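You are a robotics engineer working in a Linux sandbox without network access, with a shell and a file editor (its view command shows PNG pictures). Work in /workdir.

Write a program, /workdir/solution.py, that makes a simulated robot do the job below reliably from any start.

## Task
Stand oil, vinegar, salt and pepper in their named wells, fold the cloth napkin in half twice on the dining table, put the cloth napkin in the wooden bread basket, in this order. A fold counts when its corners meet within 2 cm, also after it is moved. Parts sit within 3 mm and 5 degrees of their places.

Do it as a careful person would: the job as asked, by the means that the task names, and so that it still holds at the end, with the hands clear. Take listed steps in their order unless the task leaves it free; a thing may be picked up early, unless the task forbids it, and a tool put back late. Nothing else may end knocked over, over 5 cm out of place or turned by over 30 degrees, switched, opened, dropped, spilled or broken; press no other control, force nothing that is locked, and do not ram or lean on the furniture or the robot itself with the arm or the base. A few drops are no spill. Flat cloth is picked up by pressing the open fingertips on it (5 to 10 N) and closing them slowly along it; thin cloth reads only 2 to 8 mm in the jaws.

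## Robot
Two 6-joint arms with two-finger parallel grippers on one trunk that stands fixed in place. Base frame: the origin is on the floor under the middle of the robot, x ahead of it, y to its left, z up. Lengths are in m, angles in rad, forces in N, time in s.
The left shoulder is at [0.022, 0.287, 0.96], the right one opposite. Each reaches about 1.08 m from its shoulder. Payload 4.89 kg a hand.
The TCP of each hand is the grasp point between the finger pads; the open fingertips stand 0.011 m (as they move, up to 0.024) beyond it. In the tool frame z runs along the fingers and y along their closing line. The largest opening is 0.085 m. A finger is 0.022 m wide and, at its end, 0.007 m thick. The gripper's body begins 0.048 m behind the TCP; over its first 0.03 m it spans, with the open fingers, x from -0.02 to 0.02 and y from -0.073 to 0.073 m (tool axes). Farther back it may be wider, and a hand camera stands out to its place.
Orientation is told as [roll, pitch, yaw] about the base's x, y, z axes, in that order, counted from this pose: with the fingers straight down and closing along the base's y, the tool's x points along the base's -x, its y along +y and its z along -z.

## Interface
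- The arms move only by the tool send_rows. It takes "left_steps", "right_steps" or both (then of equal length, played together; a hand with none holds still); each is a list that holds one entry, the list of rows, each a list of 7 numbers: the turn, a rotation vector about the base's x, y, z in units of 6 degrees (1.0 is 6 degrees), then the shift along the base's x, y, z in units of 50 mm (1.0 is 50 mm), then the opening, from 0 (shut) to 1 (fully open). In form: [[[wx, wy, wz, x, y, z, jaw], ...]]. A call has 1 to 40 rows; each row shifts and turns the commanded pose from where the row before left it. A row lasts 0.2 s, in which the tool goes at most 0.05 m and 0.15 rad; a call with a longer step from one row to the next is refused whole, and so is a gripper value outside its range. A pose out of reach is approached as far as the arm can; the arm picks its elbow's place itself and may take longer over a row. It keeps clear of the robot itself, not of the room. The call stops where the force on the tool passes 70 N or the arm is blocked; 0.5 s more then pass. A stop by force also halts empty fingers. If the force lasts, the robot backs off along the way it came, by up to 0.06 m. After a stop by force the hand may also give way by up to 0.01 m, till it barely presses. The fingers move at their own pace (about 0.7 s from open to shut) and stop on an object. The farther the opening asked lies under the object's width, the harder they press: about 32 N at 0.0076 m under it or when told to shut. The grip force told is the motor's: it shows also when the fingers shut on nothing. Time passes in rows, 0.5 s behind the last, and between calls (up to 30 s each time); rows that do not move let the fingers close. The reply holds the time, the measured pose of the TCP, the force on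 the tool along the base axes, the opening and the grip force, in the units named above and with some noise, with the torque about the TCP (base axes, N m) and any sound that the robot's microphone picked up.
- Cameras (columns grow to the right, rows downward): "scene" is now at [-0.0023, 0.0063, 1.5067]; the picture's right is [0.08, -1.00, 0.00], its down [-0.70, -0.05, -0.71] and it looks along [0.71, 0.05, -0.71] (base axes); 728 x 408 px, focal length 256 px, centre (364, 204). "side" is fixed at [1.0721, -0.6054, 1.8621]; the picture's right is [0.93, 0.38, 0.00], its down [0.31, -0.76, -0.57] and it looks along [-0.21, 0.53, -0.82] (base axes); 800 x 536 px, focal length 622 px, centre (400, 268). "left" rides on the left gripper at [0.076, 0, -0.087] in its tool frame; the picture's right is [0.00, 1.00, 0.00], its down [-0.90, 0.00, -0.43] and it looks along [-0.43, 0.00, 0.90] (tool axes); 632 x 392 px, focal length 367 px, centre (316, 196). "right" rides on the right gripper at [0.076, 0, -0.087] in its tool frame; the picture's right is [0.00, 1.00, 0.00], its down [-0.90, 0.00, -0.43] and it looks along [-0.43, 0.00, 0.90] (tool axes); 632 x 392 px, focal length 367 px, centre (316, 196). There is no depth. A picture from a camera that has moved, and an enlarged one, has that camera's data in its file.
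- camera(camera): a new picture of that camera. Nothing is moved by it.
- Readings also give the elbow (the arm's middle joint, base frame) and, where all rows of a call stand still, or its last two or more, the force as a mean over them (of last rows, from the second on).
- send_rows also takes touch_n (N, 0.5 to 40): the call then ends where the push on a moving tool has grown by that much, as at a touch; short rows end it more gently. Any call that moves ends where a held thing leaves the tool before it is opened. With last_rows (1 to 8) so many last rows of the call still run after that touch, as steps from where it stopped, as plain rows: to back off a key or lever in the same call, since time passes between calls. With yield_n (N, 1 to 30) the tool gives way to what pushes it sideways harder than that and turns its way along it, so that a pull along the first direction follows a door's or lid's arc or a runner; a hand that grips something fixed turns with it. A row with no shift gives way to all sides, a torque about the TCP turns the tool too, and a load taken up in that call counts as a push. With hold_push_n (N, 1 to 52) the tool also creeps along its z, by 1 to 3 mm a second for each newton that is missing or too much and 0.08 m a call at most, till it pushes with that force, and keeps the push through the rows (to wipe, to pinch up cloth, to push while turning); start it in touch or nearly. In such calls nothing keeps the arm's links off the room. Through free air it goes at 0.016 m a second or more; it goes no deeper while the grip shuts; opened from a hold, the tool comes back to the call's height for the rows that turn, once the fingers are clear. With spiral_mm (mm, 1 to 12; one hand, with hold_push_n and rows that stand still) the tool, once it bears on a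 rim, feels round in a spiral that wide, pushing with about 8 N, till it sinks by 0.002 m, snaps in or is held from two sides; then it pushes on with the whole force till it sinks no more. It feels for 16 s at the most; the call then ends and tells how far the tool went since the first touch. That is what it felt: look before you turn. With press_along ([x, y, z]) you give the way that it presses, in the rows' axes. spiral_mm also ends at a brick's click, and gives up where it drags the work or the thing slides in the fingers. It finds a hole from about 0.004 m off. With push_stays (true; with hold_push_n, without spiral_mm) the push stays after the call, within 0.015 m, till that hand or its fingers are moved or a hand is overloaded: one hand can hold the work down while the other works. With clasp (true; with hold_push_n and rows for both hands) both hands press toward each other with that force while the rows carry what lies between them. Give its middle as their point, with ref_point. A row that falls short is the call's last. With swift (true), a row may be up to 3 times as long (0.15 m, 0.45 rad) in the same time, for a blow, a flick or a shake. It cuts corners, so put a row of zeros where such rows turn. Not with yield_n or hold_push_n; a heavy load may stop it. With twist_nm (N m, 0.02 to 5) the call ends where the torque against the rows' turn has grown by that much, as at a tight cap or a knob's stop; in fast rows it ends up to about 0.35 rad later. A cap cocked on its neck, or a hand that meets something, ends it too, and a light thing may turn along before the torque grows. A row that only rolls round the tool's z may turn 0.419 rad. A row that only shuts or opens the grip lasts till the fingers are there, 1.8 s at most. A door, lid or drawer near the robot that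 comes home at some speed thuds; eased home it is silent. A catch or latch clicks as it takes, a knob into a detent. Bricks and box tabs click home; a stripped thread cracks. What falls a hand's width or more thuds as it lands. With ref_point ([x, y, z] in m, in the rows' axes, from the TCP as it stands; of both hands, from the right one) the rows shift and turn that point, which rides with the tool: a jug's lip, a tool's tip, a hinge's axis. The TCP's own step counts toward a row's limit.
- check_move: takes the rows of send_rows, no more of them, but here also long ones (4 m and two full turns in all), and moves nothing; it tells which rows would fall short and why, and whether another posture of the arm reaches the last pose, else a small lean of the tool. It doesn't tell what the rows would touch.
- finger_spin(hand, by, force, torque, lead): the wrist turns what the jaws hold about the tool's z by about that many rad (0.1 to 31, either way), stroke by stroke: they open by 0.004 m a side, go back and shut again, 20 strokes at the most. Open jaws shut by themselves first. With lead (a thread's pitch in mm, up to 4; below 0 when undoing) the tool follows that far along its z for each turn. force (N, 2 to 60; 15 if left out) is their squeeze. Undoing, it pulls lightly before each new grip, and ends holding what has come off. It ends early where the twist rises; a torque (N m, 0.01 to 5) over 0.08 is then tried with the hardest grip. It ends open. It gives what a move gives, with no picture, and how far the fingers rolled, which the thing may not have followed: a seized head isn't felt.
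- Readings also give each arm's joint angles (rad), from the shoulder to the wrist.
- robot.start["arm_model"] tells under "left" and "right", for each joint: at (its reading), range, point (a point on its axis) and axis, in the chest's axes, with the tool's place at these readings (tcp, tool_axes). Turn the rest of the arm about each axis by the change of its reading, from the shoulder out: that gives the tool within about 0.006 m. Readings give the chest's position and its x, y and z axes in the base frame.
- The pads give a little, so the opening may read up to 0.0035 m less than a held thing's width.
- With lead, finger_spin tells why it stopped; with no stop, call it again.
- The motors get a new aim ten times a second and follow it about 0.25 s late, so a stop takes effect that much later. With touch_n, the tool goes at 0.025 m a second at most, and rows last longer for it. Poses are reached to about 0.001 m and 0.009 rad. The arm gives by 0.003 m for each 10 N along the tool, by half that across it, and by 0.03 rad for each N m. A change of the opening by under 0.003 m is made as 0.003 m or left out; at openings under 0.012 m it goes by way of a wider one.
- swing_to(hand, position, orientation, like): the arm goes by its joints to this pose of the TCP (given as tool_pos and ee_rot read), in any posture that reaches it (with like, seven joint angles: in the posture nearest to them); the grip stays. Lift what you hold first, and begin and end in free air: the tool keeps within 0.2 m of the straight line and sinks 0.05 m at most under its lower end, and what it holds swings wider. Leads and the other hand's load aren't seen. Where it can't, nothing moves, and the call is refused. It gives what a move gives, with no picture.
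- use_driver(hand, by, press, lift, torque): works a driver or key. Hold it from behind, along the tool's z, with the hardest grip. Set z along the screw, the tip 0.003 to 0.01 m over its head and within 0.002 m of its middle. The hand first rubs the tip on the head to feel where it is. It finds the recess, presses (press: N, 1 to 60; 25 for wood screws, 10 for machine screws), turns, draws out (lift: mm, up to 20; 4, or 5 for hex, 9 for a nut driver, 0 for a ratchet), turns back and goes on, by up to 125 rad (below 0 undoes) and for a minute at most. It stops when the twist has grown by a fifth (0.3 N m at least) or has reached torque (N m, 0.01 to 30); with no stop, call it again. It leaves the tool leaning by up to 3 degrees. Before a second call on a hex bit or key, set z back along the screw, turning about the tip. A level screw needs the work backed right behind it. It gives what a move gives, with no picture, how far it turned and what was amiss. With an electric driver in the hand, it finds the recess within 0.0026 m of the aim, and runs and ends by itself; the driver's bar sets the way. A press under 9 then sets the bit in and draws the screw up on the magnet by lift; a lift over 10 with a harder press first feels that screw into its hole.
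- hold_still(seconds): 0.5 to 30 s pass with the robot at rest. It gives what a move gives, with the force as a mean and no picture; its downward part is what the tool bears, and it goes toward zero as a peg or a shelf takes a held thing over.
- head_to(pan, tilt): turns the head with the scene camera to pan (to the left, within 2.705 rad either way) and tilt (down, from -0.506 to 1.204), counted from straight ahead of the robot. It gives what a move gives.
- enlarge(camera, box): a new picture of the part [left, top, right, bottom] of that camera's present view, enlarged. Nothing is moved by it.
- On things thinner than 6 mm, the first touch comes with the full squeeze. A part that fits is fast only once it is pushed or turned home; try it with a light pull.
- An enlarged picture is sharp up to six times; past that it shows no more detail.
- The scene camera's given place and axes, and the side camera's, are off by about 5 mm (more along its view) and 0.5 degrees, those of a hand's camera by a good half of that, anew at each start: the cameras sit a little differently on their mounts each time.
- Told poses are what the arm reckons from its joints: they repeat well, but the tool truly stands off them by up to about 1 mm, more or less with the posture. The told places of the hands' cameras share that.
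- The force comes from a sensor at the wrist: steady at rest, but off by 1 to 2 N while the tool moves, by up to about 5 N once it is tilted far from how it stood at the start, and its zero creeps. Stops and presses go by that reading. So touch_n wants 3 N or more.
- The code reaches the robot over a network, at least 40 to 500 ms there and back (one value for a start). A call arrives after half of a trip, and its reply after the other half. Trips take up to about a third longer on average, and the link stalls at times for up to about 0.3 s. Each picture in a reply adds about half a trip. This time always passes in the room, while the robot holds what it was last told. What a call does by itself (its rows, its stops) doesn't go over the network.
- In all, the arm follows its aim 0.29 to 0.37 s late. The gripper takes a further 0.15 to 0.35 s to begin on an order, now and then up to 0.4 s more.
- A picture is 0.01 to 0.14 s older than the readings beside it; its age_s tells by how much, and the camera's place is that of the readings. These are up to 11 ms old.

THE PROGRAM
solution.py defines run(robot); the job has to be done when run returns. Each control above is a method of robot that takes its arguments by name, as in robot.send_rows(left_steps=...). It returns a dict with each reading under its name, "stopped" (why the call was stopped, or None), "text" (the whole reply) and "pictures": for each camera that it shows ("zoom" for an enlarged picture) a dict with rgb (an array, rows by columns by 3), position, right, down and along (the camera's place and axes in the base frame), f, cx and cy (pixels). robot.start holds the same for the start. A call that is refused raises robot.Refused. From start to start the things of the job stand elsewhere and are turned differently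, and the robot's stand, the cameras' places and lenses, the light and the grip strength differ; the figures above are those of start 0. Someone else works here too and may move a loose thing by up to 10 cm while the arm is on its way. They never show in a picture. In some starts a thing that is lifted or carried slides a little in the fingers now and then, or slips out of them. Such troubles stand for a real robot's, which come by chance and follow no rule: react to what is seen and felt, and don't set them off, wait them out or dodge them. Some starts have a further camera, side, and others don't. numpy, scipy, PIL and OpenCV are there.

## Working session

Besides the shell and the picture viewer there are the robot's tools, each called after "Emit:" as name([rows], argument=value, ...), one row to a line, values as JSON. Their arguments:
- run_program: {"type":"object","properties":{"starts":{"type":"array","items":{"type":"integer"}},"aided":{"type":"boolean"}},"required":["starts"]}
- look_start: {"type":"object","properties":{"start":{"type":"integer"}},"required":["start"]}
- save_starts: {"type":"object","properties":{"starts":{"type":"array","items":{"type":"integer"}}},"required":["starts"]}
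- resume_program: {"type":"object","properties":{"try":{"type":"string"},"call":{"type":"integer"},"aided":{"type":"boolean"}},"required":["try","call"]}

Start 0 reads:
t: 0.0
left_tool_pos: [0.6351, 0.1159, 1.0452]
left_ee_rot: [0.0, 0.0, 0.0]
left_force: [0.0, 0.0, 0.0]
left_moment: [0.0, 0.0, 0.0]
left_grip_width: 0.0853
left_grasp_force: 0.1
left_joint angles: [0.279, 0.363, 0.0, 1.388, 1.749, 1.571, 0.279]
left_elbow: [0.203, 0.3719, 1.3569]
right_tool_pos: [0.5084, -0.3637, 1.0906]
right_ee_rot: [0.002, 0.0, -0.002]
right_force: [0.0, 0.0, 0.0]
right_moment: [0.0, 0.0, 0.0]
right_grip_width: 0.0853
right_grasp_force: 0.0
right_joint angles: [-0.178, -0.136, 0.0, 1.831, 1.695, 1.569, -0.176]
right_elbow: [0.0051, -0.403, 1.3809]
chest position: [0.0001, 0.0001, 0.96]
chest axes: [[1.0, 0.0, 0.0], [0.0, 1.0, 0.0], [0.0, 0.0, 1.0]]
head pan, tilt: [0.075, 0.784]
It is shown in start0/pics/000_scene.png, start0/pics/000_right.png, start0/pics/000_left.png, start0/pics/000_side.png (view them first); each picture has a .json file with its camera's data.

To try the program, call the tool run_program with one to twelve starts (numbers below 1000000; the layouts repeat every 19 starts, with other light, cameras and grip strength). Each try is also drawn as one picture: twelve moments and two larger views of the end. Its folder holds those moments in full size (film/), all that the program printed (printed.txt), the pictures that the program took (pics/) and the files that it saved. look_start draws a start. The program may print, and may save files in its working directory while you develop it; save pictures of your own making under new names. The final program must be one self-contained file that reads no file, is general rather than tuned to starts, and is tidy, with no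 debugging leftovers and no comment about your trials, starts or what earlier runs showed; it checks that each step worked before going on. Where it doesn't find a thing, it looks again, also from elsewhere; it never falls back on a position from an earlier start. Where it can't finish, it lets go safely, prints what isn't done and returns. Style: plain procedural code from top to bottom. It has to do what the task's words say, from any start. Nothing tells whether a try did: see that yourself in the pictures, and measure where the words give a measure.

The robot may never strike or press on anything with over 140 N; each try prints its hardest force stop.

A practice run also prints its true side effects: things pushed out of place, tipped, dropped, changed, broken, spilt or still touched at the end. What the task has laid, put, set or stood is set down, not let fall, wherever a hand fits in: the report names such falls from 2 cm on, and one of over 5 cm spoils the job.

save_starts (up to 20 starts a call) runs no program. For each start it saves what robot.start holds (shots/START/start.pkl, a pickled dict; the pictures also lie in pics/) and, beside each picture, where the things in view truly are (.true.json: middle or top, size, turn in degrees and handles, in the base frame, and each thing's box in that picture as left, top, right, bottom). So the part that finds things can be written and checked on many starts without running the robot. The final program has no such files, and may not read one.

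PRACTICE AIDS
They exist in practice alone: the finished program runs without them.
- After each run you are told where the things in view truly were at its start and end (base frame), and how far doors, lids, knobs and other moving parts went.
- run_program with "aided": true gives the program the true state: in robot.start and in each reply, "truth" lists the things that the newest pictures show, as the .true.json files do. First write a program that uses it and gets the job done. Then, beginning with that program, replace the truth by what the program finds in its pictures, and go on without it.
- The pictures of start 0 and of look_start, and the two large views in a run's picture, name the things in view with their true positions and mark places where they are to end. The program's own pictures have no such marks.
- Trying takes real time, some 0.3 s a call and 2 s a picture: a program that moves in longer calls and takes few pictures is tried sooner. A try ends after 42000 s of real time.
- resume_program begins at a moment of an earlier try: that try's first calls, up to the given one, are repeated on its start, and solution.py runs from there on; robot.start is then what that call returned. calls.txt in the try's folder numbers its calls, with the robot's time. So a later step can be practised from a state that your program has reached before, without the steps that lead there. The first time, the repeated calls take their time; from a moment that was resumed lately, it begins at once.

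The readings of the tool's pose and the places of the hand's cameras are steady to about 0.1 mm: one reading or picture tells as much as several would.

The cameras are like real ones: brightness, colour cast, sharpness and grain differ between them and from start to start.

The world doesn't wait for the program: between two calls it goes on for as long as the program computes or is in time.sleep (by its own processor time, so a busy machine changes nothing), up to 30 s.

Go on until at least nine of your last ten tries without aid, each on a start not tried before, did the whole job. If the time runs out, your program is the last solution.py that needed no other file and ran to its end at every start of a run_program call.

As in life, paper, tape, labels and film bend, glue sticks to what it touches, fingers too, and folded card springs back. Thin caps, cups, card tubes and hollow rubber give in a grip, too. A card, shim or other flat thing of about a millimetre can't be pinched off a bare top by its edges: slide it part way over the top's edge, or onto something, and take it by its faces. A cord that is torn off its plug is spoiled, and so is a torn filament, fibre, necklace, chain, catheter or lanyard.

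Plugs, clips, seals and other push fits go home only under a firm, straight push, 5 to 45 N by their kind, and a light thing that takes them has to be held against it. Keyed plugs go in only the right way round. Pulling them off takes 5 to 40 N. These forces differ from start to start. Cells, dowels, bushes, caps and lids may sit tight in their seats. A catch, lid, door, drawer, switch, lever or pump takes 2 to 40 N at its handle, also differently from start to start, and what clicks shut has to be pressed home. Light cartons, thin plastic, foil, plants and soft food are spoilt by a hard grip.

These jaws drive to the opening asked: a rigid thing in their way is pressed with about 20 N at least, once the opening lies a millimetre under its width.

```bash
cd /workdir; ls -laR . | head -60; for f in start0/pics/*.json; do echo $f; cat $f; echo; done; nproc; free -g; python3 -c "import cv2, scipy, numpy; print(cv2.__version__, scipy.__version__, numpy.__version__)"
```

```text
.:
total 16
drwxr-xr-x  4 agent agent 4096 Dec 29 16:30 .
drwxr-xr-x 22 root  root  4096 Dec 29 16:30 ..
drwxr-xr-x  2 agent agent 4096 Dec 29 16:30 pics
drwxr-xr-x  3 agent agent 4096 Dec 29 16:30 start0

./pics:
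total 8
drwxr-xr-x 2 agent agent 4096 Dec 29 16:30 .
drwxr-xr-x 4 agent agent 4096 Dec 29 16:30 ..

./start0:
total 12
drwxr-xr-x 3 agent agent 4096 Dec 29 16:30 .
drwxr-xr-x 4 agent agent 4096 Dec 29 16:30 ..
drwxr-xr-x 2 agent agent 4096 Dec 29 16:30 pics

./start0/pics:
total 1852
drwxr-xr-x 2 agent agent   4096 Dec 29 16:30 .
drwxr-xr-x 3 agent agent   4096 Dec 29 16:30 ..
-rw-r--r-- 1 agent agent    194 Jan  1  1970 000_left.json
-rw-r--r-- 1 agent agent 365517 Jan  1  1970 000_left.png
-rw-r--r-- 1 agent agent    196 Jan  1  1970 000_right.json
-rw-r--r-- 1 agent agent 354159 Jan  1  1970 000_right.png
-rw-r--r-- 1 agent agent    199 Jan  1  1970 000_scene.json
-rw-r--r-- 1 agent agent 434469 Jan  1  1970 000_scene.png
-rw-r--r-- 1 agent agent    197 Jan  1  1970 000_side.json
-rw-r--r-- 1 agent agent 706024 Jan  1  1970 000_side.png
start0/pics/000_left.json
{"position": [0.5598, 0.1159, 1.1326], "right": [0.0011, 1.0, 0.002], "down": [0.9037, -0.0018, 0.4281], "along": [0.4281, 0.0014, -0.9037], "f": 367.0, "cx": 316.0, "cy": 196.0, "age_s": 0.023}
start0/pics/000_right.json
{"position": [0.4317, -0.3632, 1.1781], "right": [0.0032, 1.0, 0.0036], "down": [0.9032, -0.0044, 0.4291], "along": [0.4291, 0.0019, -0.9032], "f": 367.0, "cx": 316.0, "cy": 196.0, "age_s": 0.032}
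start0/pics/000_scene.json
{"position": [-0.0023, 0.0063, 1.5067], "right": [0.0752, -0.9972, 0.0], "down": [-0.7039, -0.0531, -0.7083], "along": [0.7063, 0.0532, -0.7059], "f": 255.7, "cx": 364.0, "cy": 204.0, "age_s": 0.025}
start0/pics/000_side.json
{"position": [1.0721, -0.6054, 1.8621], "right": [0.9263, 0.3768, 0.0], "down": [0.3094, -0.7607, -0.5707], "along": [-0.215, 0.5286, -0.8212], "f": 622.3, "cx": 400.0, "cy": 268.0, "age_s": 0.021}
2
               total        used        free      shared  buff/cache   available
Mem:               3           0           3           0           0           3
Swap:              0           0           0
4.12.0 1.16.1 2.3.5
```

View /workdir/start0/pics/000_scene.png

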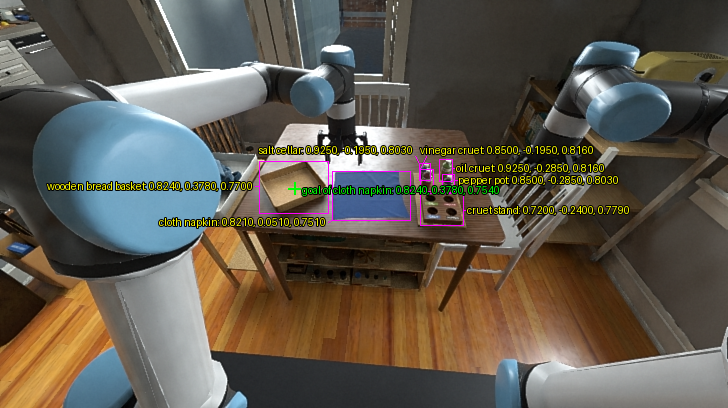

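View /workdir/start0/pics/000_side.png

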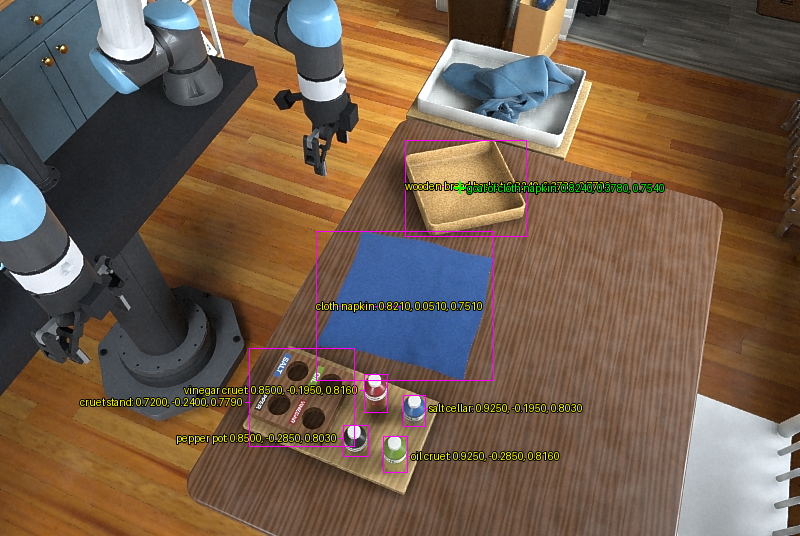

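View /workdir/start0/pics/000_left.png

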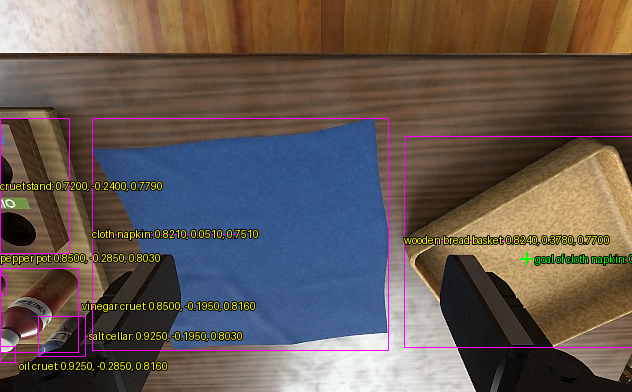

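View /workdir/start0/pics/000_right.png

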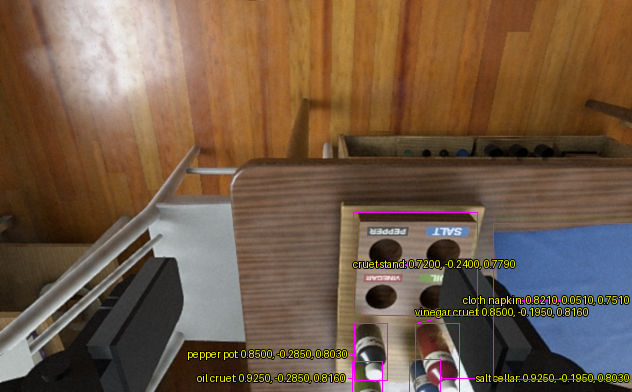

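Emit:
save_starts(starts=[0,1,2,3,4,5,6,7,8,9,10,11,12,13,14,15,16,17,18,19])

```text
shots/0: start.pkl, pics/000_scene.true.json, pics/000_right.true.json, pics/000_left.true.json, pics/000_side.true.json
shots/1: start.pkl, pics/000_scene.true.json, pics/000_right.true.json, pics/000_left.true.json, pics/000_side.true.json
shots/2: start.pkl, pics/000_scene.true.json, pics/000_right.true.json, pics/000_left.true.json, pics/000_side.true.json
shots/3: start.pkl, pics/000_scene.true.json, pics/000_right.true.json, pics/000_left.true.json, pics/000_side.true.json
shots/4: start.pkl, pics/000_scene.true.json, pics/000_right.true.json, pics/000_left.true.json, pics/000_side.true.json
shots/5: start.pkl, pics/000_scene.true.json, pics/000_right.true.json, pics/000_left.true.json, pics/000_side.true.json
shots/6: start.pkl, pics/000_scene.true.json, pics/000_right.true.json, pics/000_left.true.json, pics/000_side.true.json
shots/7: start.pkl, pics/000_scene.true.json, pics/000_right.true.json, pics/000_left.true.json, pics/000_side.true.json
shots/8: start.pkl, pics/000_scene.true.json, pics/000_right.true.json, pics/000_left.true.json, pics/000_side.true.json
shots/9: start.pkl, pics/000_scene.true.json, pics/000_right.true.json, pics/000_left.true.json, pics/000_side.true.json
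shots/10: start.pkl, pics/000_scene.true.json, pics/000_right.true.json, pics/000_left.true.json, pics/000_side.true.json
shots/11: start.pkl, pics/000_scene.true.json, pics/000_right.true.json, pics/000_left.true.json, pics/000_side.true.json
shots/12: start.pkl, pics/000_scene.true.json, pics/000_right.true.json, pics/000_left.true.json, pics/000_side.true.json
shots/13: start.pkl, pics/000_scene.true.json, pics/000_right.true.json, pics/000_left.true.json, pics/000_side.true.json
shots/14: start.pkl, pics/000_scene.true.json, pics/000_right.true.json, pics/000_left.true.json, pics/000_side.true.json
shots/15: start.pkl, pics/000_scene.true.json, pics/000_right.true.json, pics/000_left.true.json, pics/000_side.true.json
shots/16: start.pkl, pics/000_scene.true.json, pics/000_right.true.json, pics/000_left.true.json, pics/000_side.true.json
shots/17: start.pkl, pics/000_scene.true.json, pics/000_right.true.json, pics/000_left.true.json, pics/000_side.true.json
shots/18: start.pkl, pics/000_scene.true.json, pics/000_right.true.json, pics/000_left.true.json, pics/000_side.true.json
shots/19: start.pkl, pics/000_scene.true.json, pics/000_right.true.json, pics/000_left.true.json, pics/000_side.true.json
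```

```bash
cd /workdir; ls shots/*/pics | head -40; cat shots/0/pics/000_scene.true.json; echo; python3 -c "
import pickle
d=pickle.load(open('shots/0/start.pkl','rb'))
for k,v in d.items():
    if k=='pictures':
        for c,p in v.items(): print(c,{a:(b.shape if a=='rgb' else b) for a,b in p.items()})
    else: print(k,':',v)
"
```

```text
shots/0/pics:
000_left.json
000_left.png
000_left.true.json
000_right.json
000_right.png
000_right.true.json
000_scene.json
000_scene.png
000_scene.true.json
000_side.json
000_side.png
000_side.true.json

shots/1/pics:
000_left.json
000_left.png
000_left.true.json
000_right.json
000_right.png
000_right.true.json
000_scene.json
000_scene.png
000_scene.true.json
000_side.json
000_side.png
000_side.true.json

shots/10/pics:
000_left.json
000_left.png
000_left.true.json
000_right.json
000_right.png
000_right.true.json
000_scene.json
000_scene.png
000_scene.true.json
000_side.json
000_side.png
{"time_s": 0.0, "things": [{"name": "oil cruet", "centre": [0.925, -0.285, 0.816], "size": [0.04, 0.04, 0.1], "yaw": 0.0, "tilt": 0, "foot_top_z": [0.766, 0.866], "box": [439, 159, 452, 181]}, {"name": "vinegar cruet", "centre": [0.85, -0.195, 0.816], "size": [0.04, 0.04, 0.1], "yaw": 0.0, "tilt": 0, "foot_top_z": [0.766, 0.866], "box": [420, 169, 433, 191]}, {"name": "salt cellar", "centre": [0.925, -0.195, 0.803], "size": [0.04, 0.04, 0.075], "yaw": 0.0, "tilt": 0, "foot_top_z": [0.766, 0.841], "box": [419, 163, 430, 180]}, {"name": "pepper pot", "centre": [0.85, -0.285, 0.803], "size": [0.04, 0.04, 0.075], "yaw": 0.0, "tilt": 0, "foot_top_z": [0.766, 0.841], "box": [442, 174, 454, 192]}, {"name": "cloth napkin", "centre": [0.821, 0.051, 0.751], "corners": [[0.952, 0.217, 0.751], [0.651, 0.177, 0.751], [0.686, -0.125, 0.751], [0.985, -0.085, 0.751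]], "top_z": 0.752, "own_corners": [[0.686, -0.125, 0.751], [0.985, -0.085, 0.751], [0.952, 0.217, 0.751], [0.651, 0.177, 0.751]], "lies_open": 1.0, "box": [332, 171, 410, 220]}, {"name": "dining table", "top": [1.0, 0.05, 0.75], "size": [0.76, 0.98], "yaw": 0.0}, {"name": "wooden bread basket", "top": [0.824, 0.378, 0.754], "size": [0.214, 0.214], "yaw": -54.0}, {"name": "cruet stand", "centre": [0.72, -0.24, 0.779], "size": [0.14, 0.144, 0.026], "yaw": -90.0, "tilt": 0, "foot_top_z": [0.766, 0.792], "box": [420, 193, 463, 225]}, {"name": "wooden bread basket", "centre": [0.824, 0.378, 0.77], "size": [0.23, 0.23, 0.04], "yaw": -54.0, "tilt": 0, "foot_top_z": [0.75, 0.79], "box": [259, 161, 328, 213]}]}
stopped : None
text : t: 0.0
left_tool_pos: [0.6351, 0.1159, 1.0452]
left_ee_rot: [0.0, 0.0, 0.0]
left_force: [0.0, 0.0, 0.0]
left_moment: [0.0, 0.0, 0.0]
left_grip_width: 0.0853
left_grasp_force: 0.1
left_joint angles: [0.279, 0.363, 0.0, 1.388, 1.749, 1.571, 0.279]
left_elbow: [0.203, 0.3719, 1.3569]
right_tool_pos: [0.5084, -0.3637, 1.0906]
right_ee_rot: [0.002, 0.0, -0.002]
right_force: [0.0, 0.0, 0.0]
right_moment: [0.0, 0.0, 0.0]
right_grip_width: 0.0853
right_grasp_force: 0.0
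right_joint angles: [-0.178, -0.136, 0.0, 1.831, 1.695, 1.569, -0.176]
right_elbow: [0.0051, -0.403, 1.3809]
chest position: [0.0001, 0.0001, 0.96]
chest axes: [[1.0, 0.0, 0.0], [0.0, 1.0, 0.0], [0.0, 0.0, 1.0]]
head pan, tilt: [0.075, 0.784]
t : 0.0
left_tool_pos : [0.6351, 0.1159, 1.0452]
left_ee_rot : [0.0, 0.0, 0.0]
left_force : [0.0, 0.0, 0.0]
left_moment : [0.0, 0.0, 0.0]
left_grip_width : 0.0853
left_grasp_force : 0.1
left_joint angles : [0.279, 0.363, 0.0, 1.388, 1.749, 1.571, 0.279]
left_elbow : [0.203, 0.3719, 1.3569]
right_tool_pos : [0.5084, -0.3637, 1.0906]
right_ee_rot : [0.002, 0.0, -0.002]
right_force : [0.0, 0.0, 0.0]
right_moment : [0.0, 0.0, 0.0]
right_grip_width : 0.0853
right_grasp_force : 0.0
right_joint angles : [-0.178, -0.136, 0.0, 1.831, 1.695, 1.569, -0.176]
right_elbow : [0.0051, -0.403, 1.3809]
chest position : [0.0001, 0.0001, 0.96]
chest axes : [[1.0, 0.0, 0.0], [0.0, 1.0, 0.0], [0.0, 0.0, 1.0]]
head pan, tilt : [0.075, 0.784]
scene {'position': array([-0.0023,  0.0063,  1.5067]), 'right': array([ 0.0752, -0.9972,  0.    ]), 'down': array([-0.7039, -0.0531, -0.7083]), 'along': array([ 0.7063,  0.0532, -0.7059]), 'f': 255.7, 'cx': 364.0, 'cy': 204.0, 'age_s': 0.025, 'rgb': (408, 728, 3)}
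right {'position': array([ 0.4317, -0.3632,  1.1781]), 'right': array([0.0032, 1.    , 0.0036]), 'down': array([ 0.9032, -0.0044,  0.4291]), 'along': array([ 0.4291,  0.0019, -0.9032]), 'f': 367.0, 'cx': 316.0, 'cy': 196.0, 'age_s': 0.032, 'rgb': (392, 632, 3)}
left {'position': array([0.5598, 0.1159, 1.1326]), 'right': array([0.0011, 1.    , 0.002 ]), 'down': array([ 0.9037, -0.0018,  0.4281]), 'along': array([ 0.4281,  0.0014, -0.9037]), 'f': 367.0, 'cx': 316.0, 'cy': 196.0, 'age_s': 0.023, 'rgb': (392, 632, 3)}
side {'position': array([ 1.0721, -0.6054,  1.8621]), 'right': array([0.9263, 0.3768, 0.    ]), 'down': array([ 0.3094, -0.7607, -0.5707]), 'along': array([-0.215 ,  0.5286, -0.8212]), 'f': 622.3, 'cx': 400.0, 'cy': 268.0, 'age_s': 0.021, 'rgb': (536, 800, 3)}
arm_model : {'left': {'at': [0.27855, 0.3632, 0.0, 1.38719, 1.74952, 1.57097, 0.27873], 'range': [[-2.96706, 2.96706], [-1.65806, 1.95477], [0.0, 0.0], [0.03491, 2.86234], [-1.15192, 4.76475], [-2.96706, 2.96706], [-3.05433, 3.05433]], 'point': [[0.06, 0.42, 0.0], [0.0221, 0.2873, 0.0], [0.0221, 0.2873, 0.0], [0.2032, 0.3718, 0.3973], [0.5741, 0.2657, 0.3273], [0.5391, 0.1436, 0.3273], [0.6352, 0.1161, 0.2272]], 'axis': [[0.0, 0.0, -1.0], [0.275, 0.9615, 0.0], [0.0, 0.0, 0.0], [0.275, 0.9615, 0.0], [-0.275, -0.9615, 0.0], [0.9615, -0.275, -0.0008], [0.0007, -0.0004, 1.0]], 'slides': [False, False, False, False, False, False, False], 'tcp': [0.6351, 0.1162, 0.0852], 'tool_axes': [[-1.0, -0.0002, 0.0007], [-0.0002, 1.0, 0.0004], [-0.0007, 0.0004, -1.0]]}, 'right': {'at': [-0.1775, -0.13561, 0.0, 1.83033, 1.69454, 1.56888, -0.17541], 'range': [[-2.96706, 2.96706], [-1.65806, 1.95477], [0.0, 0.0], [0.03491, 2.86234], [-1.15192, 4.76475], [-2.96706, 2.96706], [-3.05433, 3.05433]], 'point': [[0.06, -0.42, 0.0],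 [0.0844, -0.2842, 0.0], [0.0844, -0.2842, 0.0], [0.0047, -0.403, 0.4211], [0.3876, -0.4717, 0.3726], [0.41, -0.3467, 0.3726], [0.5085, -0.3641, 0.2726]], 'axis': [[0.0, 0.0, 1.0], [0.1766, 0.9843, 0.0], [0.0, 0.0, 0.0], [0.1766, 0.9843, 0.0], [-0.1766, -0.9843, 0.0], [-0.9843, 0.1766, 0.0002], [0.0001, 0.002, -1.0]], 'slides': [False, False, False, False, False, False, False], 'tcp': [0.5085, -0.3638, 0.1306], 'tool_axes': [[-1.0, 0.0021, -0.0001], [0.0021, 1.0, 0.002], [0.0001, 0.002, -1.0]]}}
```

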